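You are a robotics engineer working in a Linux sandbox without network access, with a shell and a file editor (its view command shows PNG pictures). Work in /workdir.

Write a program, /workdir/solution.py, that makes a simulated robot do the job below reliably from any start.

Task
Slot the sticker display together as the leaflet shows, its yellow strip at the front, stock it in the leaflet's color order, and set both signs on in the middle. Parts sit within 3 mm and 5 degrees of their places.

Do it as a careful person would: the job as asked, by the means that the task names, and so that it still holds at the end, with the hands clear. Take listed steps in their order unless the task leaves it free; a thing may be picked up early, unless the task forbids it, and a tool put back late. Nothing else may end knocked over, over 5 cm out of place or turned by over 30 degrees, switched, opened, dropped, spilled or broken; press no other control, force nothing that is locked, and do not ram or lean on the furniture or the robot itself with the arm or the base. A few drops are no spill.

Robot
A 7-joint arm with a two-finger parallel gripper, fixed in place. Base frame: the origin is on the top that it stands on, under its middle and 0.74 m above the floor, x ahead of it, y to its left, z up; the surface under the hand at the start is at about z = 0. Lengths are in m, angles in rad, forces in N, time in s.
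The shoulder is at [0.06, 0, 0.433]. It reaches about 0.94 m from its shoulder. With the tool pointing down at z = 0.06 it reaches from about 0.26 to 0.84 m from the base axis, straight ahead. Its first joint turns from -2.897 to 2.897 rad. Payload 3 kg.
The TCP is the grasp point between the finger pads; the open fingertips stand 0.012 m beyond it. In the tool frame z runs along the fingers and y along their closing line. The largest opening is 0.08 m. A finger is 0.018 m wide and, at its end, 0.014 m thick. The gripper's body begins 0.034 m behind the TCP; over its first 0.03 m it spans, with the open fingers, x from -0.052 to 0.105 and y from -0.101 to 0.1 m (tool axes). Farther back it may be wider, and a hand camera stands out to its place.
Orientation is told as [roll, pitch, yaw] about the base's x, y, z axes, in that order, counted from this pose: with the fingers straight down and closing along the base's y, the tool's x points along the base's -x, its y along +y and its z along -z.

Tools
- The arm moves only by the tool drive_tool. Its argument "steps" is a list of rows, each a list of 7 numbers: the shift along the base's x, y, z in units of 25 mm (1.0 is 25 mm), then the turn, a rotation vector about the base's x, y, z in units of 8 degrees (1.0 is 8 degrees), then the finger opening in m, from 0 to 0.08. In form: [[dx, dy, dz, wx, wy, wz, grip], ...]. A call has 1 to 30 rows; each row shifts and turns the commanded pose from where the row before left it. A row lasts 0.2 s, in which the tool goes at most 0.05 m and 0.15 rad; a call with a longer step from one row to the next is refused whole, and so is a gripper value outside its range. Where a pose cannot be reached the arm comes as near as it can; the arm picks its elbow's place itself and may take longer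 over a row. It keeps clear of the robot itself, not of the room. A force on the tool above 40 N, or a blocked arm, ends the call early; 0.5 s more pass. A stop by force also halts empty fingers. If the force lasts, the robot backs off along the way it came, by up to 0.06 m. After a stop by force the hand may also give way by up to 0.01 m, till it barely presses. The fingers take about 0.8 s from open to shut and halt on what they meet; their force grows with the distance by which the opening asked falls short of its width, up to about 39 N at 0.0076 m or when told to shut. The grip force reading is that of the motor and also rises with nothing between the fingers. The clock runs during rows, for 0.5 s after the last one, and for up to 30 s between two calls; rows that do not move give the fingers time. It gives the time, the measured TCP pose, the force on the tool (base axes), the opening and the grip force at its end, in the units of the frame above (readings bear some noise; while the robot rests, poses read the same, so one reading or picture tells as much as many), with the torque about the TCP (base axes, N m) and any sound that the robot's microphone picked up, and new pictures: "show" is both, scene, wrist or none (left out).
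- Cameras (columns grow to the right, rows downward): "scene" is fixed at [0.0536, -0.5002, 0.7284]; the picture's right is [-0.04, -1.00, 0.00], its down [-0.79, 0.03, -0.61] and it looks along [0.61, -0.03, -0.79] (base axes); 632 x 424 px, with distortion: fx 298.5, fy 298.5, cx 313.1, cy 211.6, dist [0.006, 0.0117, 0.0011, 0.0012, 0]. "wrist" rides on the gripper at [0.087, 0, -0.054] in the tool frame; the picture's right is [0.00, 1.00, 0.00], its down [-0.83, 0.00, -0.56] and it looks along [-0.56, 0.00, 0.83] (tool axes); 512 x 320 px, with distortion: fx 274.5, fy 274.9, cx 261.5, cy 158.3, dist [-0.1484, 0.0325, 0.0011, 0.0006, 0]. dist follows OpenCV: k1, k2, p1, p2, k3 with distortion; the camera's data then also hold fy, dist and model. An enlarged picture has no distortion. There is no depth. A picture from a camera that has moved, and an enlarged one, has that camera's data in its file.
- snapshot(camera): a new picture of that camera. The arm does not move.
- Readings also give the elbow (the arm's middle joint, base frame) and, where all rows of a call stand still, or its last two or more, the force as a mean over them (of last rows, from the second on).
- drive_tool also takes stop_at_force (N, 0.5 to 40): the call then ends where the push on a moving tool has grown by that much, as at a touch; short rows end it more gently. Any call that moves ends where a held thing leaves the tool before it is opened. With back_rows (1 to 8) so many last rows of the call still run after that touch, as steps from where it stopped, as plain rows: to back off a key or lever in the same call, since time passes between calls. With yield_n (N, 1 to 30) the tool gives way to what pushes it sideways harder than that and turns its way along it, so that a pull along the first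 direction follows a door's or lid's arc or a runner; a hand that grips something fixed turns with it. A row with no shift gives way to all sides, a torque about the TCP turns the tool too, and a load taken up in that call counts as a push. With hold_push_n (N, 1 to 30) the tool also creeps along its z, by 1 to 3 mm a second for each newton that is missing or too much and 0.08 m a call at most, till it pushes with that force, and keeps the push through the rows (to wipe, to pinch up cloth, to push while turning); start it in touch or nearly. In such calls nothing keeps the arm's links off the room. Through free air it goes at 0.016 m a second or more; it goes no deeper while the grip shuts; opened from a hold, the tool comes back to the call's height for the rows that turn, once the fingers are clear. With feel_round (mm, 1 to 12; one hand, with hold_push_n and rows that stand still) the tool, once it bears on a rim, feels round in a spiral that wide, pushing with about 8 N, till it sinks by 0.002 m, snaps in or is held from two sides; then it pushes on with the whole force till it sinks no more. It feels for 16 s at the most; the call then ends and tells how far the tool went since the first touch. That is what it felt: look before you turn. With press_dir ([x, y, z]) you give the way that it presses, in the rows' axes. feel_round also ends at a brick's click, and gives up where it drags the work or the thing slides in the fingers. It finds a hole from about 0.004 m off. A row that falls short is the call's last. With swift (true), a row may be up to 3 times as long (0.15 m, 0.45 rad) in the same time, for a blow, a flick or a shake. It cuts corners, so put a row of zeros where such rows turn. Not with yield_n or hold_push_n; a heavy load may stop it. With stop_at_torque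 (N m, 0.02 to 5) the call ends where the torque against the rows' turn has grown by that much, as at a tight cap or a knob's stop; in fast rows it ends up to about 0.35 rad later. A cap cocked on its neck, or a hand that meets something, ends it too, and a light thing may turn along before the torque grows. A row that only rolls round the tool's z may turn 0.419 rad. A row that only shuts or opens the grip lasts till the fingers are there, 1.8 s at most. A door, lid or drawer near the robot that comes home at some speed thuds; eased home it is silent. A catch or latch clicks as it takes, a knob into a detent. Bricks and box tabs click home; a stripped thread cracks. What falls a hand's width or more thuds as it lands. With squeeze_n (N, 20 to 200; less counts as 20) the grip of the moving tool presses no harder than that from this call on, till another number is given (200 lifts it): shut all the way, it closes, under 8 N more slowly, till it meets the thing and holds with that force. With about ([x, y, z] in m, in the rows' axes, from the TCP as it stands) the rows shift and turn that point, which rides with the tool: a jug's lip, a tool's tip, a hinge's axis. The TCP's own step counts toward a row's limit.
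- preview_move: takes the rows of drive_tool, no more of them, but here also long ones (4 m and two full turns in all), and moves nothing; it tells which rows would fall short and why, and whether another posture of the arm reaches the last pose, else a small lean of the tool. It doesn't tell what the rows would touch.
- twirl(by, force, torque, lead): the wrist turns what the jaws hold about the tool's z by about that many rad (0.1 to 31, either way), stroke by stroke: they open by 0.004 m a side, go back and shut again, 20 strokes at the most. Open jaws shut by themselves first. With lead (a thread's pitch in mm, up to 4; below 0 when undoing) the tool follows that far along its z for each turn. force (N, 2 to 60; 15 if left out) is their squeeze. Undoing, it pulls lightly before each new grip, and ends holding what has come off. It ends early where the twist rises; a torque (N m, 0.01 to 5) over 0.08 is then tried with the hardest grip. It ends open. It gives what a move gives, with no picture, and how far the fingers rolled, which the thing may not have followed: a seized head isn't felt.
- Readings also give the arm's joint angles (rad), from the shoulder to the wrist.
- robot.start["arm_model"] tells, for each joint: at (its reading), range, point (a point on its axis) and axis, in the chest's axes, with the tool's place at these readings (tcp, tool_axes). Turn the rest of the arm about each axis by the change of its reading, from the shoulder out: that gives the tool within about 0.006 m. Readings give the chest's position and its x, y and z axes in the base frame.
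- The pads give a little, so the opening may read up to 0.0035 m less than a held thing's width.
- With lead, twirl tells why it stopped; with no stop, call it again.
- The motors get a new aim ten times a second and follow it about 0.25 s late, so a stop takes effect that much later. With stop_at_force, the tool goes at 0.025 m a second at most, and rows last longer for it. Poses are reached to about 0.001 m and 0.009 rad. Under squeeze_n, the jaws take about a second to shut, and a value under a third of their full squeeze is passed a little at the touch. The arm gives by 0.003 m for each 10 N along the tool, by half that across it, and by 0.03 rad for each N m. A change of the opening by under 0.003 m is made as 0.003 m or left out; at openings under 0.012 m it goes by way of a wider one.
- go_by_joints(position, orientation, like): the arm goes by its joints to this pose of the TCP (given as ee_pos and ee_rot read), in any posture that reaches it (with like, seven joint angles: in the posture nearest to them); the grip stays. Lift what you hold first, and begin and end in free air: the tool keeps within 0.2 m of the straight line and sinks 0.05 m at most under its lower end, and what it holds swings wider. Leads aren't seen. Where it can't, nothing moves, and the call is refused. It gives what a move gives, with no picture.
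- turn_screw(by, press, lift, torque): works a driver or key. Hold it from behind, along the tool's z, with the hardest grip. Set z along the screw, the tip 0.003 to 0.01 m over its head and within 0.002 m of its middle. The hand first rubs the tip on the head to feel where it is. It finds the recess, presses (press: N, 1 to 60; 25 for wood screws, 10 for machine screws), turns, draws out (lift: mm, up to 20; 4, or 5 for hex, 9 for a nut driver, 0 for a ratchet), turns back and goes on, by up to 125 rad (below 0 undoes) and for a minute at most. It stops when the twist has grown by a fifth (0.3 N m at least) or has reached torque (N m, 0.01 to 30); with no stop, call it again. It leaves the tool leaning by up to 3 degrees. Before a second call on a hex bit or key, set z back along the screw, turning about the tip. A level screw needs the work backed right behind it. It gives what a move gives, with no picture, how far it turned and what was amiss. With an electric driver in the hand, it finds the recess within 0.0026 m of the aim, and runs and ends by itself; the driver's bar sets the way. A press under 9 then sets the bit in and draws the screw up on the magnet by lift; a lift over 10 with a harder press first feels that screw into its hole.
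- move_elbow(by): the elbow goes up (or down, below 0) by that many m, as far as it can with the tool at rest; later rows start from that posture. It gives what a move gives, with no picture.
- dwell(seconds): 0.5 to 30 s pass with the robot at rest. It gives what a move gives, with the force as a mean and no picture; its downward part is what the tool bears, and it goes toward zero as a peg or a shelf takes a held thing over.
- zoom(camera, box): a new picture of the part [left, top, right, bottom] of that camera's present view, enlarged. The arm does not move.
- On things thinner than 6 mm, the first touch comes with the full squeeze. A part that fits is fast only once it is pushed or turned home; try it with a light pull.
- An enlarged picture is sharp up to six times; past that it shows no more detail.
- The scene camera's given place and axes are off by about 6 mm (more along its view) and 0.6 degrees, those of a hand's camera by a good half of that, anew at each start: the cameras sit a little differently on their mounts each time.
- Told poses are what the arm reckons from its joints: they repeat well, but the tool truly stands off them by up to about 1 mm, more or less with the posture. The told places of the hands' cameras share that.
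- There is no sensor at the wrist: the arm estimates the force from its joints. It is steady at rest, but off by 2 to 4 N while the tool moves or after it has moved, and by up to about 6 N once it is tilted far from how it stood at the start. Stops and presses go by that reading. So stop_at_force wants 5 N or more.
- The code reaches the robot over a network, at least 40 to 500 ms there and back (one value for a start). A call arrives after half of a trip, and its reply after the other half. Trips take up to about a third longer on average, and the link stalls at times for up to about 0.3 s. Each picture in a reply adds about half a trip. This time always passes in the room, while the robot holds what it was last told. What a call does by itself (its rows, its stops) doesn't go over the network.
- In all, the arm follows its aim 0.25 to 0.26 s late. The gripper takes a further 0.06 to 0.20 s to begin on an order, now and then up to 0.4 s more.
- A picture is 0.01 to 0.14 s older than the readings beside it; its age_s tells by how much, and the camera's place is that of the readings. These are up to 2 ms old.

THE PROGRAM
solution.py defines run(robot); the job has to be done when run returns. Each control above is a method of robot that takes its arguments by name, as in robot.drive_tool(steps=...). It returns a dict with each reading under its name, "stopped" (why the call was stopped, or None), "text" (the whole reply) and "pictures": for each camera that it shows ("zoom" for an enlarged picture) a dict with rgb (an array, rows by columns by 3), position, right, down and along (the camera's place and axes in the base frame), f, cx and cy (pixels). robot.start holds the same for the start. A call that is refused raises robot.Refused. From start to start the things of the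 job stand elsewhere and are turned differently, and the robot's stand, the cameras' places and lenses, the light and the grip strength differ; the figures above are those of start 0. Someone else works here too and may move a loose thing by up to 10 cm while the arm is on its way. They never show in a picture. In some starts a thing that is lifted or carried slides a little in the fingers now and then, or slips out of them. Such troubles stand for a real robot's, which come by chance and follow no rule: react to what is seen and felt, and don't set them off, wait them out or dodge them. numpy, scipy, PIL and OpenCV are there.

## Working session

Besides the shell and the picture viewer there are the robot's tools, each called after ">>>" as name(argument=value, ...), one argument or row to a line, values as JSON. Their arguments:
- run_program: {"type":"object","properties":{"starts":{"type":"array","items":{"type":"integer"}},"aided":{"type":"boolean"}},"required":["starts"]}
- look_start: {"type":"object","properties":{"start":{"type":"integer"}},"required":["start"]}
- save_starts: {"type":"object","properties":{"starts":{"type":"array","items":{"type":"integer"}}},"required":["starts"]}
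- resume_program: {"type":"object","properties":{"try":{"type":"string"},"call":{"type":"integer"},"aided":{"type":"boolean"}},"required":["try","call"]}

Start 0 reads:
time_s: 0.0
ee_pos: [0.4712, -0.1166, 0.3409]
ee_rot: [0.0, -0.002, 0.0]
contact_force: [0.0, 0.0, 0.0]
torque: [0.0, 0.0, 0.0]
finger_gap: 0.0801
grasp_force: 0.1
joint angles: [0.117, -0.248, -0.398, 2.58, -0.133, 0.794, -0.176]
elbow: [0.0601, -0.0321, 0.758]
chest position: [-0.0, -0.0002, 0.433]
chest axes: [[1.0, 0.0, 0.0], [0.0, 1.0, 0.0], [0.0, 0.0, 1.0]]
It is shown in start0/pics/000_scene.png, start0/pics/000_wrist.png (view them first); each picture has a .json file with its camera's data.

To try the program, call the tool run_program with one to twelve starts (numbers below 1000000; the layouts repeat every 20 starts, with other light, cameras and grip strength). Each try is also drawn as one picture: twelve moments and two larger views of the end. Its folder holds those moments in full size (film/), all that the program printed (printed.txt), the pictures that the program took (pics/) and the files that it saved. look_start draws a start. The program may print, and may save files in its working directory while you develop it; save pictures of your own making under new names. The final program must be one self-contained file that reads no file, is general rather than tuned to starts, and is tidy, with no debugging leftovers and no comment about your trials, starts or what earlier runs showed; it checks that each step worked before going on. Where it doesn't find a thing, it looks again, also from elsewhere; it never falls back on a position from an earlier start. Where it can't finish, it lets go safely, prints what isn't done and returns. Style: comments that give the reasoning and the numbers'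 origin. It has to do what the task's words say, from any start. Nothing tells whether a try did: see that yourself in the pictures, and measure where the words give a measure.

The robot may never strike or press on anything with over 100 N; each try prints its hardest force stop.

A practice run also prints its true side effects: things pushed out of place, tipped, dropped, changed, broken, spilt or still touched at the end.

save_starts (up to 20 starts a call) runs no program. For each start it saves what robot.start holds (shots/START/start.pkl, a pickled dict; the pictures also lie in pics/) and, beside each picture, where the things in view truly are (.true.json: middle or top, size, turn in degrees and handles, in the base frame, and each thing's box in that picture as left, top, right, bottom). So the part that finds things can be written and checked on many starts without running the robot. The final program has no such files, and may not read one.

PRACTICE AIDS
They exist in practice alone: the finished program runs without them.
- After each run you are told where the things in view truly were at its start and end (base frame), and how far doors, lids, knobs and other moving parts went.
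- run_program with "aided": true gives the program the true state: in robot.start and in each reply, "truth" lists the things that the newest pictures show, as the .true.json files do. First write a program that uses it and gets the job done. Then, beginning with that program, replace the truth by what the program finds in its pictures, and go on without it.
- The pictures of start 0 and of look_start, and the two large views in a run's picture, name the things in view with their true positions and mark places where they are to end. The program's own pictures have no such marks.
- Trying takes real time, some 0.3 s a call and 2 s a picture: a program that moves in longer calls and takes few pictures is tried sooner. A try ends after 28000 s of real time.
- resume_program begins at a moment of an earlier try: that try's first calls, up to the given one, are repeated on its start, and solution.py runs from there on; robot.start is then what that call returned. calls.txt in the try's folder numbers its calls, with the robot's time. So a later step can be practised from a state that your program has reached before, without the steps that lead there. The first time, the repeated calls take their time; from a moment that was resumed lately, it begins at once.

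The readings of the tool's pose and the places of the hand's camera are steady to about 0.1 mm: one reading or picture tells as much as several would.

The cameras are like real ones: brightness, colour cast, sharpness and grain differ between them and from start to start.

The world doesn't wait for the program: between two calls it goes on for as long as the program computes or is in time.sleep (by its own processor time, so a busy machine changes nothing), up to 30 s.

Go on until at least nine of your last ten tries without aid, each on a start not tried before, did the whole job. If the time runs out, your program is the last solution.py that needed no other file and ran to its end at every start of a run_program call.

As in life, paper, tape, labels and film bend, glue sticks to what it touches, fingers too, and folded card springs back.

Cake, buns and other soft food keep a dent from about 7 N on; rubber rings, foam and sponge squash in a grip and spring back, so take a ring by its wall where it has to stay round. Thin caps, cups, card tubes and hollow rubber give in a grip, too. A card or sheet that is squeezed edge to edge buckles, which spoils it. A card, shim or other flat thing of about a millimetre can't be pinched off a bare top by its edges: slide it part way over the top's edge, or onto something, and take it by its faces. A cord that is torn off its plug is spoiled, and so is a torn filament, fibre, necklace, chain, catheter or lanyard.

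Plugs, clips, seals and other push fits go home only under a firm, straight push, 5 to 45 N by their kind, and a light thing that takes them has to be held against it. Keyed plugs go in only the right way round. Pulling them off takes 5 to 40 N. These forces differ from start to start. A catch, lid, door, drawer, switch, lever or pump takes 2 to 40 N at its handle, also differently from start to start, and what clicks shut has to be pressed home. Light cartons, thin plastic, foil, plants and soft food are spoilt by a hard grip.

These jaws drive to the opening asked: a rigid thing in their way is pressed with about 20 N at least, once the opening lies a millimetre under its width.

```bash
cd /workdir; ls -laR . | head -50; cat start0/pics/*.json; nproc; free -g; python3 -V
```

```text
.:
total 16
drwxr-xr-x  4 agent agent 4096 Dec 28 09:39 .
drwxr-xr-x 22 root  root  4096 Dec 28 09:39 ..
drwxr-xr-x  2 agent agent 4096 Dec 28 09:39 pics
drwxr-xr-x  3 agent agent 4096 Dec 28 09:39 start0

./pics:
total 8
drwxr-xr-x 2 agent agent 4096 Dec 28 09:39 .
drwxr-xr-x 4 agent agent 4096 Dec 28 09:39 ..

./start0:
total 12
drwxr-xr-x 3 agent agent 4096 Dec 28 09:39 .
drwxr-xr-x 4 agent agent 4096 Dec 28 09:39 ..
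drwxr-xr-x 2 agent agent 4096 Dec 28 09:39 pics

./start0/pics:
total 716
drwxr-xr-x 2 agent agent   4096 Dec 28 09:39 .
drwxr-xr-x 3 agent agent   4096 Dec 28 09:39 ..
-rw-r--r-- 1 agent agent    273 Jan  1  1970 000_scene.json
-rw-r--r-- 1 agent agent 437853 Jan  1  1970 000_scene.png
-rw-r--r-- 1 agent agent    271 Jan  1  1970 000_wrist.json
-rw-r--r-- 1 agent agent 275700 Jan  1  1970 000_wrist.png
{"position": [0.0536, -0.5002, 0.7284], "right": [-0.043, -0.9991, 0.0], "down": [-0.7894, 0.034, -0.613], "along": [0.6124, -0.0264, -0.7901], "f": 298.5, "cx": 313.1, "cy": 211.6, "fy": 298.5, "dist": [0.006, 0.0117, 0.0011, 0.0012, 0], "model": "radial", "age_s": 0.022}{"position": [0.385, -0.117, 0.3943], "right": [-0.0009, 1.0, 0.0009], "down": [0.8268, 0.0003, 0.5625], "along": [0.5625, 0.0012, -0.8268], "f": 274.5, "cx": 261.5, "cy": 158.3, "fy": 274.9, "dist": [-0.1484, 0.0325, 0.0011, 0.0006, 0], "model": "radial", "age_s": 0.04}2
               total        used        free      shared  buff/cache   available
Mem:               3           0           3           0           0           3
Swap:              0           0           0
Python 3.13.15
```

View /workdir/start0/pics/000_scene.png

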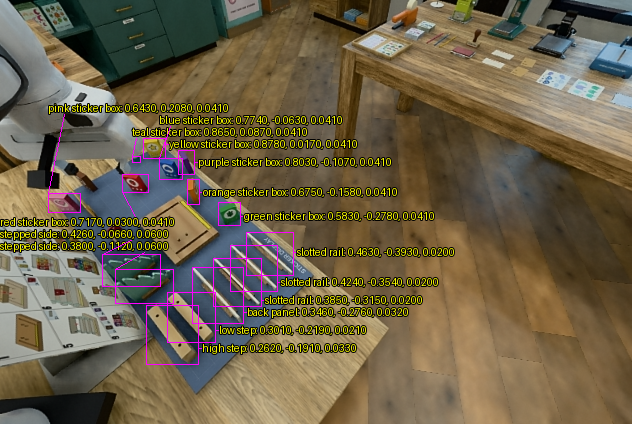

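View /workdir/start0/pics/000_wrist.png

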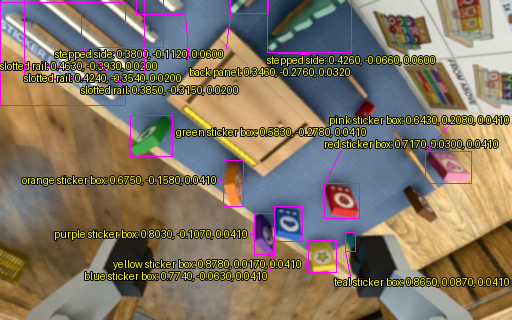

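>>> save_starts(
  starts=[0,1,2,3,4,5,6,7,8,9,10,11,12,13,14,15,16,17,18,19],
)

```text
shots/0: start.pkl, pics/000_scene.true.json, pics/000_wrist.true.json
shots/1: start.pkl, pics/000_scene.true.json, pics/000_wrist.true.json
shots/2: start.pkl, pics/000_scene.true.json, pics/000_wrist.true.json
shots/3: start.pkl, pics/000_scene.true.json, pics/000_wrist.true.json
shots/4: start.pkl, pics/000_scene.true.json, pics/000_wrist.true.json
shots/5: start.pkl, pics/000_scene.true.json, pics/000_wrist.true.json
shots/6: start.pkl, pics/000_scene.true.json, pics/000_wrist.true.json
shots/7: start.pkl, pics/000_scene.true.json, pics/000_wrist.true.json
shots/8: start.pkl, pics/000_scene.true.json, pics/000_wrist.true.json
shots/9: start.pkl, pics/000_scene.true.json, pics/000_wrist.true.json
shots/10: start.pkl, pics/000_scene.true.json, pics/000_wrist.true.json
shots/11: start.pkl, pics/000_scene.true.json, pics/000_wrist.true.json
shots/12: start.pkl, pics/000_scene.true.json, pics/000_wrist.true.json
shots/13: start.pkl, pics/000_scene.true.json, pics/000_wrist.true.json
shots/14: start.pkl, pics/000_scene.true.json, pics/000_wrist.true.json
shots/15: start.pkl, pics/000_scene.true.json, pics/000_wrist.true.json
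shots/16: start.pkl, pics/000_scene.true.json, pics/000_wrist.true.json
shots/17: start.pkl, pics/000_scene.true.json, pics/000_wrist.true.json
shots/18: start.pkl, pics/000_scene.true.json, pics/000_wrist.true.json
shots/19: start.pkl, pics/000_scene.true.json, pics/000_wrist.true.json
```

>>> look_start(
  start=1,
)

```text
time_s: 0.0
ee_pos: [0.4823, 0.0516, 0.2738]
ee_rot: [0.0, 0.0, 0.0]
contact_force: [0.0, 0.0, 0.0]
torque: [0.0, 0.0, 0.0]
finger_gap: 0.0802
grasp_force: 0.1
joint angles: [0.066, -0.082, 0.056, 2.637, 0.009, 0.586, 0.115]
elbow: [0.1161, 0.008, 0.7551]
chest position: [0.0, -0.0001, 0.433]
chest axes: [[1.0, 0.0, 0.0], [0.0, 1.0, 0.0], [0.0, 0.0, 1.0]]
pictures: runs/002_start1/pics/000_scene.png, runs/002_start1/pics/000_wrist.png
```

```bash
cd /workdir; ls -R shots/0 runs; cat shots/0/pics/000_scene.true.json; echo; cat shots/0/pics/000_wrist.true.json; python3 -c "
import pickle
d=pickle.load(open('shots/0/start.pkl','rb'))
for k,v in d.items():
    if k=='pictures':
        for c,p in v.items(): print(c,{a:(b if a!='rgb' else b.shape) for a,b in p.items()})
    else: print(k,v)
"; pip list 2>/dev/null
```

```text
runs:
002_start1

runs/002_start1:
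pics

runs/002_start1/pics:
000_scene.json
000_scene.png
000_wrist.json
000_wrist.png

shots/0:
pics
start.pkl

shots/0/pics:
000_scene.json
000_scene.png
000_scene.true.json
000_wrist.json
000_wrist.png
000_wrist.true.json
{"time_s": 0.0, "things": [{"name": "low step", "centre": [0.301, -0.219, 0.021], "size": [0.142, 0.024, 0.024], "yaw": -133.0, "tilt": 0, "foot_top_z": [0.009, 0.033], "box": [167, 292, 215, 342]}, {"name": "high step", "centre": [0.262, -0.191, 0.033], "size": [0.142, 0.024, 0.048], "yaw": 45.0, "tilt": 0, "foot_top_z": [0.009, 0.057], "box": [146, 305, 198, 364]}, {"name": "stepped side", "centre": [0.38, -0.112, 0.06], "size": [0.006, 0.1, 0.102], "yaw": 45.0, "tilt": 0, "foot_top_z": [0.009, 0.111], "box": [115, 269, 173, 303]}, {"name": "stepped side", "centre": [0.426, -0.066, 0.06], "size": [0.006, 0.1, 0.102], "yaw": 45.0, "tilt": 0, "foot_top_z": [0.009, 0.111], "box": [102, 254, 160, 286]}, {"name": "slotted rail", "centre": [0.463, -0.393, 0.02], "size": [0.179, 0.005, 0.022], "yaw": 45.0, "tilt": 0, "foot_top_z": [0.009, 0.031], "box": [246, 232, 293, 275]}, {"name": "slotted rail", "centre": [0.424, -0.354, 0.02], "size": [0.179, 0.005, 0.022], "yaw": 45.0, "tilt": 0, "foot_top_z": [0.009, 0.031], "box": [230, 245, 277, 291]}, {"name": "slotted rail", "centre": [0.385, -0.315, 0.02], "size": [0.179, 0.005, 0.022], "yaw": 45.0, "tilt": 0, "foot_top_z": [0.009, 0.031], "box": [213, 258, 261, 306]}, {"name": "back panel", "centre": [0.346, -0.276, 0.032], "size": [0.179, 0.005, 0.046], "yaw": 45.0, "tilt": 0, "foot_top_z": [0.009, 0.055], "box": [192, 267, 243, 323]}, {"name": "red sticker box", "centre": [0.717, 0.03, 0.041], "size": [0.046, 0.017, 0.064], "yaw": 77.0, "tilt": 0, "foot_top_z": [0.009, 0.073], "box": [122, 174, 148, 192]},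 {"name": "orange sticker box", "centre": [0.675, -0.158, 0.041], "size": [0.046, 0.017, 0.064], "yaw": 10.0, "tilt": 0, "foot_top_z": [0.009, 0.073], "box": [187, 179, 199, 204]}, {"name": "yellow sticker box", "centre": [0.878, 0.017, 0.041], "size": [0.046, 0.017, 0.064], "yaw": -80.0, "tilt": 0, "foot_top_z": [0.009, 0.073], "box": [143, 138, 165, 158]}, {"name": "green sticker box", "centre": [0.583, -0.278, 0.041], "size": [0.046, 0.017, 0.064], "yaw": -61.0, "tilt": 0, "foot_top_z": [0.009, 0.073], "box": [218, 202, 240, 225]}, {"name": "teal sticker box", "centre": [0.865, 0.087, 0.041], "size": [0.046, 0.017, 0.064], "yaw": 26.0, "tilt": 0, "foot_top_z": [0.009, 0.073], "box": [132, 156, 140, 162]}, {"name": "blue sticker box", "centre": [0.774, -0.063, 0.041], "size": [0.046, 0.017, 0.064], "yaw": -106.0, "tilt": 0, "foot_top_z": [0.009, 0.073], "box": [159, 158, 182, 179]}, {"name": "purple sticker box", "centre": [0.803, -0.107, 0.041], "size": [0.046, 0.017, 0.064], "yaw": 30.0, "tilt": 0, "foot_top_z": [0.009, 0.073], "box": [178, 150, 194, 174]}, {"name": "pink sticker box", "centre": [0.643, 0.208, 0.041], "size": [0.046, 0.017, 0.064], "yaw": 85.0, "tilt": 0, "foot_top_z": [0.009, 0.073], "box": [48, 193, 80, 212]}]}
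{"time_s": 0.0, "things": [{"name": "low step", "centre": [0.301, -0.219, 0.021], "size": [0.142, 0.024, 0.024], "yaw": -133.0, "tilt": 0, "foot_top_z": [0.009, 0.033]}, {"name": "high step", "centre": [0.262, -0.191, 0.033], "size": [0.142, 0.024, 0.048], "yaw": 45.0, "tilt": 0, "foot_top_z": [0.009, 0.057]}, {"name": "stepped side", "centre": [0.38, -0.112, 0.06], "size": [0.006, 0.1, 0.102], "yaw": 45.0, "tilt": 0, "foot_top_z": [0.009, 0.111], "box": [230, -24, 268, 13]}, {"name": "stepped side", "centre": [0.426, -0.066, 0.06], "size": [0.006, 0.1, 0.102], "yaw": 45.0, "tilt": 0, "foot_top_z": [0.009, 0.111], "box": [267, -13, 351, 52]}, {"name": "slotted rail", "centre": [0.463, -0.393, 0.02], "size": [0.179, 0.005, 0.022], "yaw": 45.0, "tilt": 0, "foot_top_z": [0.009, 0.031], "box": [0, 2, 125, 105]}, {"name": "slotted rail", "centre": [0.424, -0.354, 0.02], "size": [0.179, 0.005, 0.022], "yaw": 45.0, "tilt": 0, "foot_top_z": [0.009, 0.031], "box": [24, -19, 144, 79]}, {"name": "slotted rail", "centre": [0.385, -0.315, 0.02], "size": [0.179, 0.005, 0.022], "yaw": 45.0, "tilt": 0, "foot_top_z": [0.009, 0.031], "box": [81, -20, 163, 47]}, {"name": "back panel", "centre": [0.346, -0.276, 0.032], "size": [0.179, 0.005, 0.046], "yaw": 45.0, "tilt": 0, "foot_top_z": [0.009, 0.055], "box": [136, -22, 185, 14]}, {"name": "red sticker box", "centre": [0.717, 0.03, 0.041], "size": [0.046, 0.017, 0.064], "yaw": 77.0, "tilt": 0, "foot_top_z": [0.009, 0.073], "box": [324, 183, 359, 218]}, {"name": "orange sticker box", "centre": [0.675, -0.158, 0.041], "size": [0.046, 0.017, 0.064], "yaw": 10.0, "tilt": 0, "foot_top_z": [0.009, 0.073], "box": [223, 160, 243, 206]}, {"name": "yellow sticker box", "centre": [0.878, 0.017, 0.041], "size": [0.046, 0.017, 0.064], "yaw": -80.0, "tilt":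 0, "foot_top_z": [0.009, 0.073], "box": [308, 240, 336, 272]}, {"name": "green sticker box", "centre": [0.583, -0.278, 0.041], "size": [0.046, 0.017, 0.064], "yaw": -61.0, "tilt": 0, "foot_top_z": [0.009, 0.073], "box": [130, 115, 172, 156]}, {"name": "teal sticker box", "centre": [0.865, 0.087, 0.041], "size": [0.046, 0.017, 0.064], "yaw": 26.0, "tilt": 0, "foot_top_z": [0.009, 0.073], "box": [345, 232, 355, 251]}, {"name": "blue sticker box", "centre": [0.774, -0.063, 0.041], "size": [0.046, 0.017, 0.064], "yaw": -106.0, "tilt": 0, "foot_top_z": [0.009, 0.073], "box": [274, 206, 302, 241]}, {"name": "purple sticker box", "centre": [0.803, -0.107, 0.041], "size": [0.046, 0.017, 0.064], "yaw": 30.0, "tilt": 0, "foot_top_z": [0.009, 0.073], "box": [254, 213, 274, 254]}, {"name": "pink sticker box", "centre": [0.643, 0.208, 0.041], "size": [0.046, 0.017, 0.064], "yaw": 85.0, "tilt": 0, "foot_top_z": [0.009, 0.073], "box": [425, 151, 471, 183]}]}stopped None
text time_s: 0.0
ee_pos: [0.4712, -0.1166, 0.3409]
ee_rot: [0.0, -0.002, 0.0]
contact_force: [0.0, 0.0, 0.0]
torque: [0.0, 0.0, 0.0]
finger_gap: 0.0801
grasp_force: 0.1
joint angles: [0.117, -0.248, -0.398, 2.58, -0.133, 0.794, -0.176]
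elbow: [0.0601, -0.0321, 0.758]
chest position: [-0.0, -0.0002, 0.433]
chest axes: [[1.0, 0.0, 0.0], [0.0, 1.0, 0.0], [0.0, 0.0, 1.0]]
time_s 0.0
ee_pos [0.4712, -0.1166, 0.3409]
ee_rot [0.0, -0.002, 0.0]
contact_force [0.0, 0.0, 0.0]
torque [0.0, 0.0, 0.0]
finger_gap 0.0801
grasp_force 0.1
joint angles [0.117, -0.248, -0.398, 2.58, -0.133, 0.794, -0.176]
elbow [0.0601, -0.0321, 0.758]
chest position [-0.0, -0.0002, 0.433]
chest axes [[1.0, 0.0, 0.0], [0.0, 1.0, 0.0], [0.0, 0.0, 1.0]]
scene {'position': array([ 0.0536, -0.5002,  0.7284]), 'right': array([-0.043 , -0.9991,  0.    ]), 'down': array([-0.7894,  0.034 , -0.613 ]), 'along': array([ 0.6124, -0.0264, -0.7901]), 'f': 298.5, 'cx': 313.1, 'cy': 211.6, 'fy': 298.5, 'dist': array([0.006 , 0.0117, 0.0011, 0.0012, 0.    ]), 'model': 'radial', 'age_s': 0.022, 'rgb': (424, 632, 3)}
wrist {'position': array([ 0.385 , -0.117 ,  0.3943]), 'right': array([-9.e-04,  1.e+00,  9.e-04]), 'down': array([8.268e-01, 3.000e-04, 5.625e-01]), 'along': array([ 0.5625,  0.0012, -0.8268]), 'f': 274.5, 'cx': 261.5, 'cy': 158.3, 'fy': 274.9, 'dist': array([-0.1484,  0.0325,  0.0011,  0.0006,  0.    ]), 'model': 'radial', 'age_s': 0.04, 'rgb': (320, 512, 3)}
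arm_model {'at': [0.11659, -0.24836, -0.39759, 2.57977, -0.13334, 0.79482, -0.1768], 'range': [[-2.86234, 2.86234], [-1.72788, 1.72788], [-2.86234, 2.86234], [0.10472, 3.03687], [-2.86234, 2.86234], [-0.57596, 3.12414], [-3.64774, 2.07694]], 'point': [[0.06, 0.0, 0.0], [0.06, 0.0, 0.0], [-0.0172, -0.009, 0.3063], [0.0598, -0.0322, 0.325], [0.3843, -0.1011, 0.1148], [0.3843, -0.1011, 0.1148], [0.4711, -0.1166, 0.0079]], 'axis': [[0.0, 0.0, 1.0], [-0.1163, 0.9932, 0.0], [-0.2442, -0.0286, 0.9693], [0.2655, 0.9594, 0.0952], [0.7035, -0.1253, -0.6996], [0.1755, 0.9845, 0.0002], [0.0011, 0.0, -1.0]], 'slides': [False, False, False, False, False, False, False], 'tcp': [0.4712, -0.1166, -0.0921], 'tool_axes': [[-1.0, -0.0005, -0.0011], [-0.0005, 1.0, 0.0], [0.0011, 0.0, -1.0]]}
```

View /workdir/runs/002_start1/pics/000_scene.png

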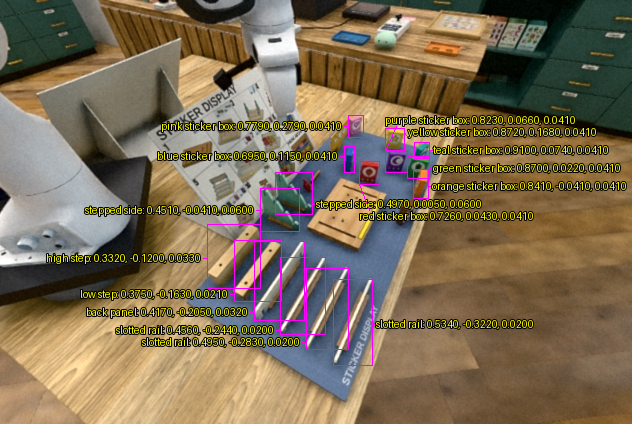

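View /workdir/runs/002_start1/pics/000_wrist.png

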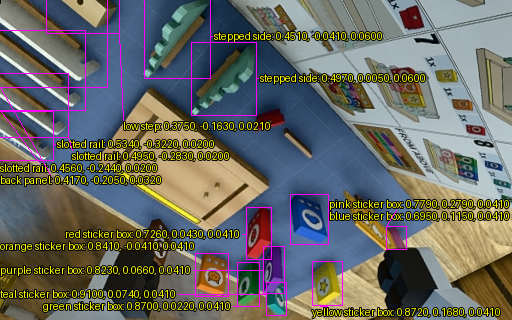

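```bash
cd /workdir; mkdir -p v; python3 -c "
import pickle,numpy as np,cv2
from PIL import Image
for cam in ['scene','wrist']:
  for g in range(0,20,6):
    ims=[]
    for s in range(g,min(20,g+6)):
        d=pickle.load(open(f'shots/{s}/start.pkl','rb'))
        im=d['pictures'][cam]['rgb'].copy()
        cv2.putText(im,str(s),(5,25),0,1,(255,0,255),2)
        ims.append(im)
    while len(ims)<6: ims.append(ims[0]*0)
    Image.fromarray(np.vstack([np.hstack(ims[:3]),np.hstack(ims[3:])])).save(f'v/{cam}{g}.png')
for s in range(20):
    d=pickle.load(open(f'shots/{s}/start.pkl','rb'))
    p=d['pictures']['scene'];w=d['pictures']['wrist']
    print(s,d['ee_pos'],d['ee_rot'],d['chest position'],p['position'],p['along'],p['f'],p['rgb'].shape,w['f'],w['rgb'].shape)
"
```

```text
0 [0.4712, -0.1166, 0.3409] [0.0, -0.002, 0.0] [-0.0, -0.0002, 0.433] [ 0.0536 -0.5002  0.7284] [ 0.6124 -0.0264 -0.7901] 298.5 (424, 632, 3) 274.5 (320, 512, 3)
1 [0.4823, 0.0516, 0.2738] [0.0, 0.0, 0.0] [0.0, -0.0001, 0.433] [ 0.4012 -0.4963  0.5687] [ 0.1935  0.6275 -0.7542] 276.8 (424, 632, 3) 274.5 (320, 512, 3)
2 [0.1985, -0.4515, 0.3268] [0.0, 0.0, 0.004] [-0.0001, -0.0, 0.4329] [ 0.399  -0.4983  0.7275] [-0.1755  0.294  -0.9395] 320.4 (424, 632, 3) 274.5 (320, 512, 3)
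3 [0.4079, -0.1412, 0.3563] [0.0, -0.002, 0.0] [0.0001, -0.0002, 0.433] [ 0.2239 -0.6491  0.7288] [ 0.6701  0.1681 -0.723 ] 245.9 (424, 632, 3) 274.5 (320, 512, 3)
4 [0.3874, -0.2943, 0.3263] [0.0, 0.0, 0.0] [-0.0, -0.0001, 0.433] [0.2209 0.4964 0.7285] [ 0.1529 -0.603  -0.7829] 263.0 (424, 632, 3) 274.5 (320, 512, 3)
5 [0.4172, -0.2257, 0.2585] [0.0, 0.0, 0.0] [0.0001, -0.0001, 0.4329] [0.4008 0.6454 0.7296] [ 0.1413 -0.7998 -0.5834] 329.1 (424, 632, 3) 274.5 (320, 512, 3)
6 [0.4223, -0.1458, 0.3378] [0.0, 0.0, 0.0] [-0.0, 0.0, 0.4332] [0.4028 0.4958 0.7301] [ 0.4757 -0.7199 -0.5054] 244.3 (424, 632, 3) 274.5 (320, 512, 3)
7 [0.4173, 0.2484, 0.3554] [0.0, 0.0, 0.0] [-0.0001, -0.0, 0.4331] [ 0.4022 -0.4968  0.7286] [ 0.373   0.5474 -0.7492] 278.0 (424, 632, 3) 274.5 (320, 512, 3)
8 [0.4764, 0.0932, 0.3365] [0.0, 0.0, 0.0] [-0.0, -0.0001, 0.4331] [ 0.2226 -0.6471  0.7287] [ 0.4488  0.4872 -0.7491] 308.5 (424, 632, 3) 274.5 (320, 512, 3)
9 [0.3872, -0.2495, 0.3175] [-0.002, -0.002, 0.002] [0.0001, 0.0001, 0.4329] [0.4004 0.4959 0.7289] [ 0.074  -0.705  -0.7053] 319.2 (424, 632, 3) 274.5 (320, 512, 3)
10 [0.4409, 0.1605, 0.2976] [-0.002, 0.002, 0.001] [-0.0002, 0.0001, 0.4331] [ 0.2196 -0.4963  0.7285] [-0.0703  0.6205 -0.781 ] 248.3 (424, 632, 3) 274.5 (320, 512, 3)
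11 [0.4797, -0.0721, 0.3181] [0.0, 0.0, 0.0] [0.0001, 0.0001, 0.4331] [ 0.0549 -0.5     0.5698] [ 0.828   0.0025 -0.5608] 266.5 (424, 632, 3) 274.5 (320, 512, 3)
12 [0.496, 0.2602, 0.2533] [0.0, 0.0, 0.0] [-0.0001, -0.0001, 0.4331] [ 0.2197 -0.6458  0.5691] [-0.0494  0.7277 -0.6841] 258.5 (424, 632, 3) 274.5 (320, 512, 3)
13 [0.4696, -0.2459, 0.317] [0.0, 0.0, 0.0] [-0.0002, -0.0001, 0.4329] [0.4017 0.4965 0.7286] [ 0.2938 -0.5889 -0.7529] 314.3 (424, 632, 3) 274.5 (320, 512, 3)
14 [0.3024, -0.4366, 0.2857] [0.0, 0.0, 0.0] [0.0002, -0.0, 0.4328] [0.4031 0.4961 0.73  ] [ 0.5308 -0.6678 -0.5219] 256.1 (424, 632, 3) 274.5 (320, 512, 3)
15 [0.5016, 0.0377, 0.326] [0.0, 0.0, 0.0] [-0.0001, -0.0002, 0.4329] [0.2238 0.6469 0.5698] [ 0.6431 -0.5365 -0.5464] 297.5 (424, 632, 3) 274.5 (320, 512, 3)
16 [0.4478, -0.1873, 0.3168] [-0.002, -0.002, 0.0] [0.0, 0.0001, 0.433] [0.4006 0.4962 0.7286] [ 0.0986 -0.6503 -0.7532] 323.6 (424, 632, 3) 274.5 (320, 512, 3)
17 [0.0851, -0.4514, 0.2671] [0.0, 0.0, 0.005] [-0.0001, -0.0, 0.433] [ 0.3985 -0.6484  0.5676] [-0.2645  0.267  -0.9267] 210.0 (424, 632, 3) 274.5 (320, 512, 3)
18 [0.4765, -0.0916, 0.3231] [0.0, 0.0, 0.002] [0.0, -0.0, 0.433] [ 0.3995 -0.6457  0.5692] [-0.0777  0.7337 -0.6751] 283.2 (424, 632, 3) 274.5 (320, 512, 3)
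19 [0.4327, -0.1603, 0.2659] [0.0, 0.0, 0.0] [-0.0001, 0.0, 0.4331] [ 0.3985 -0.647   0.7283] [-0.2612  0.5063 -0.8219] 252.4 (424, 632, 3) 274.5 (320, 512, 3)
```

View /workdir/v/scene0.png

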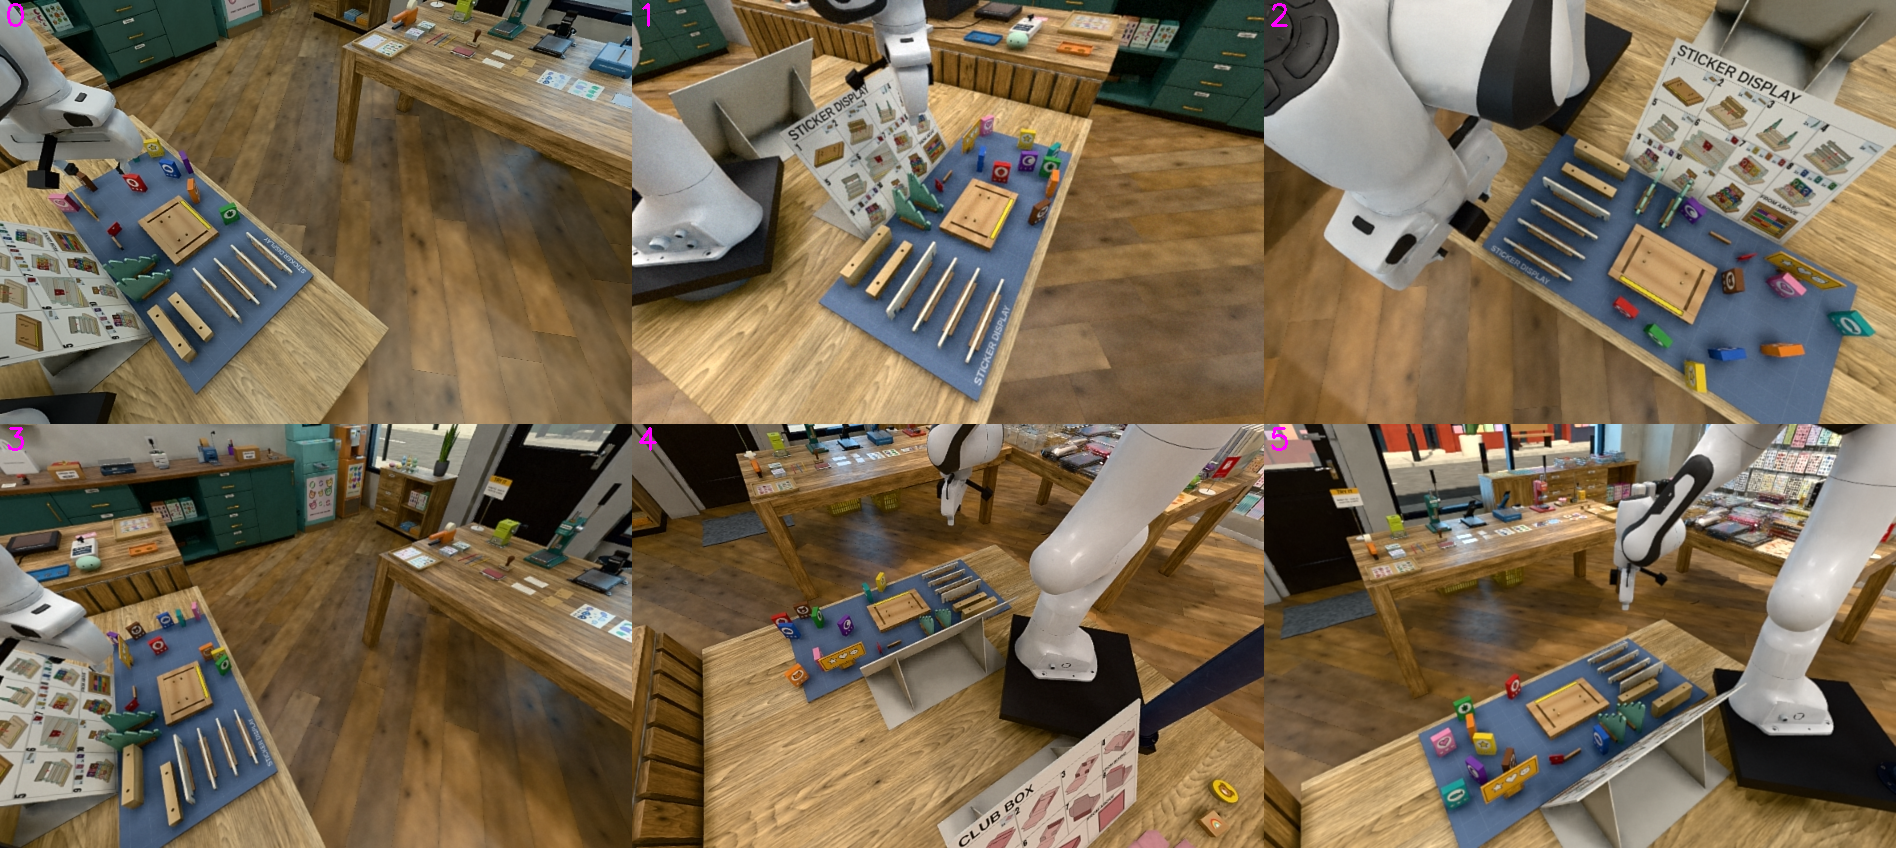

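View /workdir/v/scene6.png

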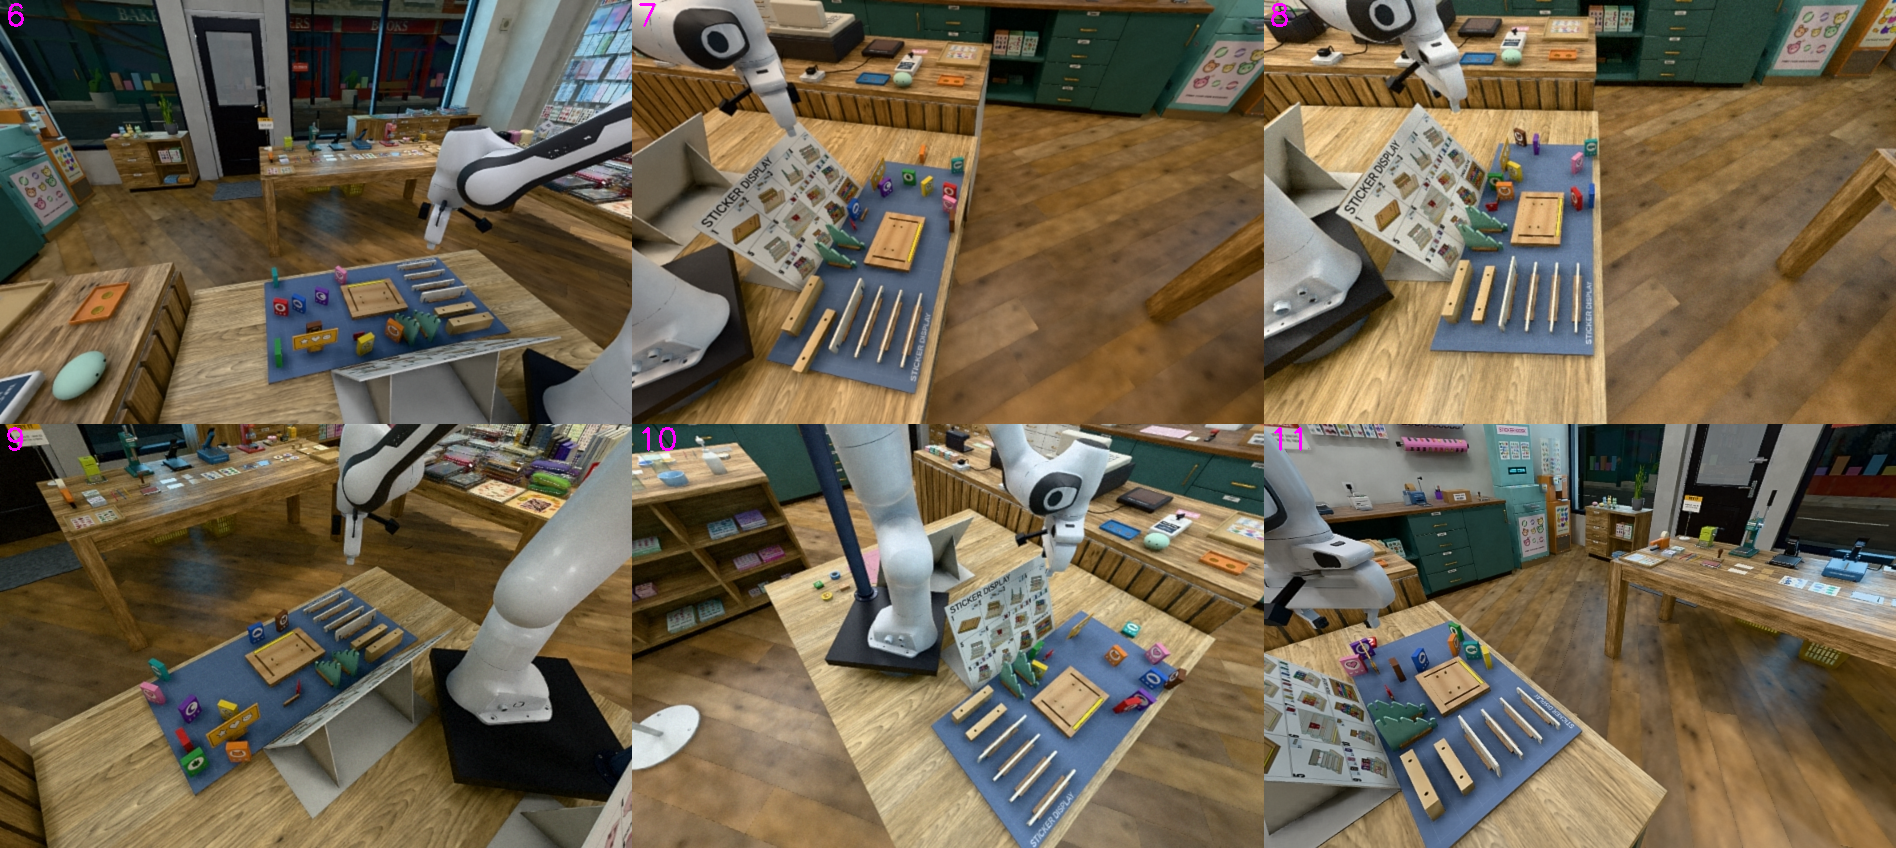

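View /workdir/v/scene12.png

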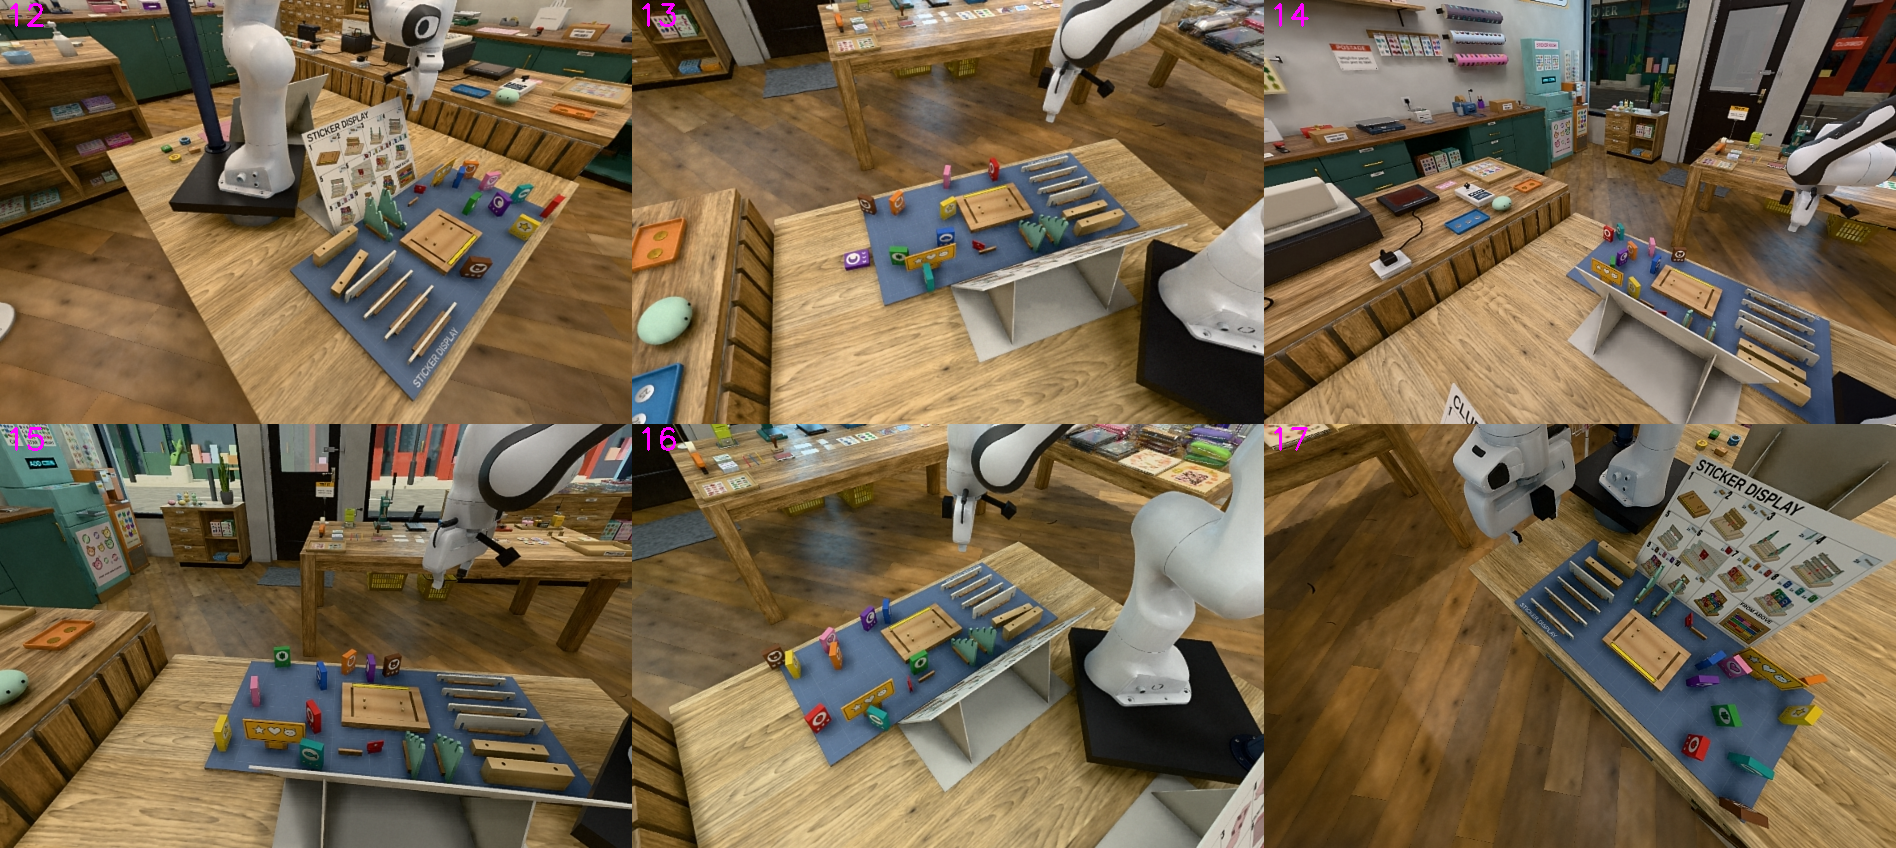

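```bash
cd /workdir; python3 -c "
import json
for s in range(20):
    t={}
    for c in ['scene','wrist']:
        for x in json.load(open(f'shots/{s}/pics/000_{c}.true.json'))['things']:
            t[(x['name'],tuple(x['centre']))]=x
    print(s,'; '.join(f\"{x['name'].replace(' sticker box','')} {x['centre'][0]:.3f},{x['centre'][1]:.3f},{x['yaw']:.0f}\" for x in t.values() if 'rail' not in x['name']), set(round(x['foot_top_z'][0],3) for x in t.values()))
"
```

```text
0 low step 0.301,-0.219,-133; high step 0.262,-0.191,45; stepped side 0.380,-0.112,45; stepped side 0.426,-0.066,45; back panel 0.346,-0.276,45; red 0.717,0.030,77; orange 0.675,-0.158,10; yellow 0.878,0.017,-80; green 0.583,-0.278,-61; teal 0.865,0.087,26; blue 0.774,-0.063,-106; purple 0.803,-0.107,30; pink 0.643,0.208,85 {0.009}
1 low step 0.375,-0.163,45; high step 0.332,-0.120,45; stepped side 0.451,-0.041,45; stepped side 0.497,0.005,45; back panel 0.417,-0.205,45; red 0.726,0.043,152; orange 0.841,-0.041,56; yellow 0.872,0.168,149; green 0.870,0.022,-36; teal 0.910,0.074,28; blue 0.695,0.115,60; purple 0.823,0.066,161; pink 0.779,0.279,-162 {0.009}
2 low step 0.250,-0.180,0; high step 0.250,-0.120,0; stepped side 0.390,-0.148,0; stepped side 0.455,-0.148,0; back panel 0.250,-0.240,0; red 0.464,-0.398,173; orange 0.763,-0.307,38; yellow 0.637,-0.438,118; green 0.544,-0.411,168; teal 0.863,-0.188,152; blue 0.674,-0.370,-143; purple 0.495,-0.129,161; pink 0.730,-0.183,-18 {0.009}
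3 low step 0.293,-0.274,45; high step 0.303,-0.163,42; stepped side 0.380,-0.112,45; stepped side 0.426,-0.066,45; back panel 0.346,-0.276,45; red 0.694,0.064,-32; orange 0.709,-0.136,142; yellow 0.702,-0.189,137; green 0.666,-0.222,-14; teal 0.853,0.076,-142; blue 0.826,0.129,-34; purple 0.686,0.238,-97; pink 0.909,0.038,-151 {0.009}
4 low step 0.304,-0.233,45; high step 0.262,-0.191,45; stepped side 0.380,-0.112,45; stepped side 0.426,-0.066,45; back panel 0.346,-0.276,45; red 0.912,0.045,39; orange 0.740,0.221,67; yellow 0.665,-0.235,-90; green 0.805,-0.002,-68; teal 0.691,-0.165,-45; blue 0.865,0.075,-167; purple 0.694,0.006,80; pink 0.704,0.153,-51 {0.009}
5 low step 0.356,-0.076,43; high step 0.262,-0.049,45; stepped side 0.380,0.030,45; stepped side 0.426,0.076,45; back panel 0.346,-0.134,45; red 0.727,-0.017,-109; orange 0.782,0.148,120; yellow 0.730,0.188,6; green 0.833,0.088,-135; teal 0.740,0.320,-140; blue 0.446,0.128,-49; purple 0.719,0.261,-26; pink 0.834,0.202,-129 {0.009}
6 low step 0.304,-0.233,45; high step 0.262,-0.191,45; stepped side 0.380,-0.112,45; stepped side 0.426,-0.066,45; back panel 0.346,-0.276,45; red 0.790,0.095,-158; orange 0.449,-0.029,-9; yellow 0.506,0.060,59; green 0.699,0.216,-47; teal 0.894,0.005,-41; blue 0.748,0.051,6; purple 0.701,-0.019,-168; pink 0.691,-0.142,-15 {0.009}
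7 low step 0.259,-0.146,40; high step 0.262,-0.049,45; stepped side 0.380,0.030,45; stepped side 0.426,0.076,45; back panel 0.346,-0.134,45; red 0.802,0.076,-59; orange 0.845,0.336,51; yellow 0.750,0.143,-163; green 0.719,0.221,133; teal 0.907,0.179,163; blue 0.490,0.185,41; purple 0.624,0.223,18; pink 0.764,0.023,-68 {0.0, 0.009}
8 low step 0.304,-0.233,45; high step 0.262,-0.191,45; stepped side 0.380,-0.112,45; stepped side 0.426,-0.066,45; back panel 0.346,-0.276,45; red 0.674,-0.166,-105; orange 0.536,0.010,137; yellow 0.611,0.065,-78; green 0.539,0.065,-45; teal 0.887,-0.013,-34; blue 0.716,-0.189,46; purple 0.757,0.136,-137; pink 0.791,-0.045,-170 {0.009}
9 low step 0.304,-0.233,45; high step 0.262,-0.191,45; stepped side 0.380,-0.112,45; stepped side 0.426,-0.066,45; back panel 0.346,-0.276,45; red 0.732,0.182,-44; orange 0.605,0.190,-170; yellow 0.657,0.091,167; green 0.694,0.223,47; teal 0.889,-0.016,156; blue 0.657,-0.192,-136; purple 0.757,0.094,-114; pink 0.871,0.059,166 {0.009}
10 low step 0.304,-0.233,45; high step 0.262,-0.191,45; stepped side 0.380,-0.112,45; stepped side 0.426,-0.066,45; back panel 0.346,-0.276,45; red 0.704,-0.142,20; orange 0.725,0.035,118; yellow 0.460,-0.053,-27; green 0.465,0.025,51; teal 0.843,0.192,143; blue 0.813,-0.040,-52; purple 0.750,-0.118,-53; pink 0.863,0.061,106 {0.0, 0.009}
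11 low step 0.375,-0.233,45; high step 0.332,-0.191,45; stepped side 0.451,-0.112,45; stepped side 0.497,-0.066,45; back panel 0.417,-0.276,45; red 0.838,0.256,-56; orange 0.787,-0.081,7; yellow 0.718,-0.211,28; green 0.867,-0.058,61; teal 0.755,-0.154,-84; blue 0.706,-0.006,-178; purple 0.763,0.210,143; pink 0.682,0.182,113 {0.0, 0.009}
12 low step 0.298,-0.264,57; high step 0.262,-0.191,45; stepped side 0.380,-0.112,45; stepped side 0.426,-0.066,45; back panel 0.346,-0.276,45; red 0.913,0.005,-140; orange 0.736,0.192,176; yellow 0.783,-0.093,-48; green 0.678,0.001,-136; teal 0.850,0.061,19; blue 0.687,0.141,-115; purple 0.762,0.006,-77; pink 0.781,0.125,19 {0.009}
13 low step 0.304,-0.233,45; high step 0.262,-0.191,45; stepped side 0.380,-0.112,45; stepped side 0.426,-0.066,45; back panel 0.346,-0.276,45; red 0.606,-0.265,131; orange 0.813,0.001,82; yellow 0.667,-0.046,61; green 0.708,0.158,23; teal 0.612,0.180,-48; blue 0.627,0.052,-145; purple 0.819,0.202,-51; pink 0.728,-0.165,107 {0.0, 0.009}
14 low step 0.250,-0.130,0; high step 0.250,-0.070,0; stepped side 0.390,-0.098,0; stepped side 0.455,-0.098,0; back panel 0.250,-0.190,0; red 0.870,-0.315,-10; orange 0.735,-0.278,153; yellow 0.637,-0.107,153; green 0.749,-0.151,-60; teal 0.837,-0.361,-38; blue 0.627,-0.263,89; purple 0.746,-0.219,-104; pink 0.682,-0.347,-58 {0.009}
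15 low step 0.269,0.085,45; high step 0.226,0.127,45; stepped side 0.345,0.206,45; stepped side 0.391,0.252,45; back panel 0.311,0.042,45; red 0.585,0.355,-14; orange 0.677,0.148,97; yellow 0.675,0.537,-43; green 0.820,0.281,57; teal 0.512,0.420,32; blue 0.682,0.247,155; purple 0.620,0.121,-40; pink 0.743,0.416,148 {0.009}
16 low step 0.289,-0.233,-143; high step 0.262,-0.191,45; stepped side 0.380,-0.112,45; stepped side 0.426,-0.066,45; back panel 0.346,-0.276,45; red 0.737,0.189,61; orange 0.762,0.009,-74; yellow 0.863,0.052,-65; green 0.537,-0.001,-137; teal 0.598,0.170,-19; blue 0.670,-0.176,100; purple 0.716,-0.139,67; pink 0.799,-0.040,75 {0.009}
17 low step 0.150,-0.280,0; high step 0.150,-0.220,0; stepped side 0.290,-0.248,0; stepped side 0.355,-0.248,0; back panel 0.150,-0.340,0; red 0.621,-0.503,101; orange 0.723,-0.199,57; yellow 0.750,-0.280,-96; green 0.635,-0.398,139; teal 0.719,-0.452,11; blue 0.540,-0.308,-105; purple 0.554,-0.368,42; pink 0.591,-0.280,163 {0.009}
18 low step 0.304,-0.233,45; high step 0.262,-0.191,45; stepped side 0.380,-0.112,45; stepped side 0.426,-0.066,45; back panel 0.346,-0.276,45; red 0.818,0.059,-23; orange 0.614,0.208,116; yellow 0.625,-0.216,65; green 0.682,0.113,-72; teal 0.923,0.018,-24; blue 0.864,-0.045,-123; purple 0.665,-0.163,65; pink 0.869,0.088,-134 {0.009}
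19 low step 0.304,-0.233,45; high step 0.262,-0.191,45; stepped side 0.380,-0.112,45; stepped side 0.426,-0.066,45; back panel 0.346,-0.276,45; red 0.798,0.071,57; orange 0.871,-0.037,73; yellow 0.720,0.229,-70; green 0.656,-0.181,-155; teal 0.863,0.066,130; blue 0.721,-0.190,-93; purple 0.661,0.032,160; pink 0.542,0.072,-5 {0.009}
```

```bash
cd /workdir; mkdir -p dev; cat > dev/lib0.py <<'EOF'
import numpy as np, cv2, pickle
from scipy.spatial.transform import Rotation as Rot
R0=np.diag([-1.,1,-1])
def pose_of(r):
    return np.array(r['ee_pos'],float), Rot.from_euler('xyz',r['ee_rot']).as_matrix()@R0
def rpy(R): return Rot.from_matrix(R@R0).as_euler('xyz')
CAM_P=np.array([0.087,0,-0.054])
a=np.arcsin(0.562)
CAM_R=np.array([[0,1,0],[-np.cos(a),0,-np.sin(a)],[-np.sin(a),0,np.cos(a)]]).T
def look_pose(target,dist,azim,elev):
    # camera looks along azim, elev below horizontal
    al=np.array([np.cos(azim)*np.cos(elev),np.sin(azim)*np.cos(elev),-np.sin(elev)])
    right=np.array([-np.sin(azim),np.cos(azim),0])
    down=np.cross(al,right)
    Rc=np.stack([right,down,al],1)
    R=Rc@CAM_R.T
    return np.array(target)-dist*al-R@CAM_P,R
class Arm:
    def __init__(s,robot):
        s.r=robot; s.last=robot.start; s.grip=0.08; s.n=0
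    def go(s,p,R,grip=None,v=0.04,w=0.13,**k):
        if grip is not None: s.grip=grip
        p0,Ra=pose_of(s.last)
        d=np.array(p)-p0; rv=Rot.from_matrix(R@Ra.T).as_rotvec()
        n=int(max(1,np.ceil(np.linalg.norm(d)/v),np.ceil(np.linalg.norm(rv)/w)))
        row=list(d/n/0.025)+list(rv/n/np.radians(8))+[s.grip]
        while n>0:
            s.last=s.r.drive_tool(steps=[row]*min(n,30),**k); n-=30
            if s.last['stopped']: print('STOP',s.last['stopped']); break
        p1,R1=pose_of(s.last)
        print('go',np.round(p,4),'err',np.round(p1-p,4),np.round(Rot.from_matrix(R1@R.T).as_rotvec(),3),s.last['joint angles'],s.last['time_s'])
        return s.last
EOF
cat > dev/ex1.py <<'EOF'
def run(robot):
    A=Arm(robot)
    z=robot.zoom(camera='scene',box=[350,30,630,250])
    print(z['text']); print({k:(v if k!='rgb' else v.shape) for k,v in z['pictures']['zoom'].items()})
    for b in ([360,40,480,130],[460,60,580,150],[360,110,480,200],[460,140,600,245],[330,210,470,335],[380,165,500,260],[490,235,600,310],[230,130,380,290]):
        z=robot.zoom(camera='scene',box=b)
        print({k:(v if k!='rgb' else v.shape) for k,v in z['pictures']['zoom'].items()})
    A.go([0.45,-0.3,0.35],R0)
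    p,R=look_pose([0.42,0.0,0.12],0.38,np.pi/2,np.radians(45))
    r=A.go(p,R,show='both')
    print(r['text'])
    z=robot.zoom(camera='wrist',box=[0,0,512,320])
    print({k:(v if k!='rgb' else v.shape) for k,v in z['pictures']['zoom'].items()})
EOF
cat dev/lib0.py dev/ex1.py > solution.py
```

```text
(no output)
```

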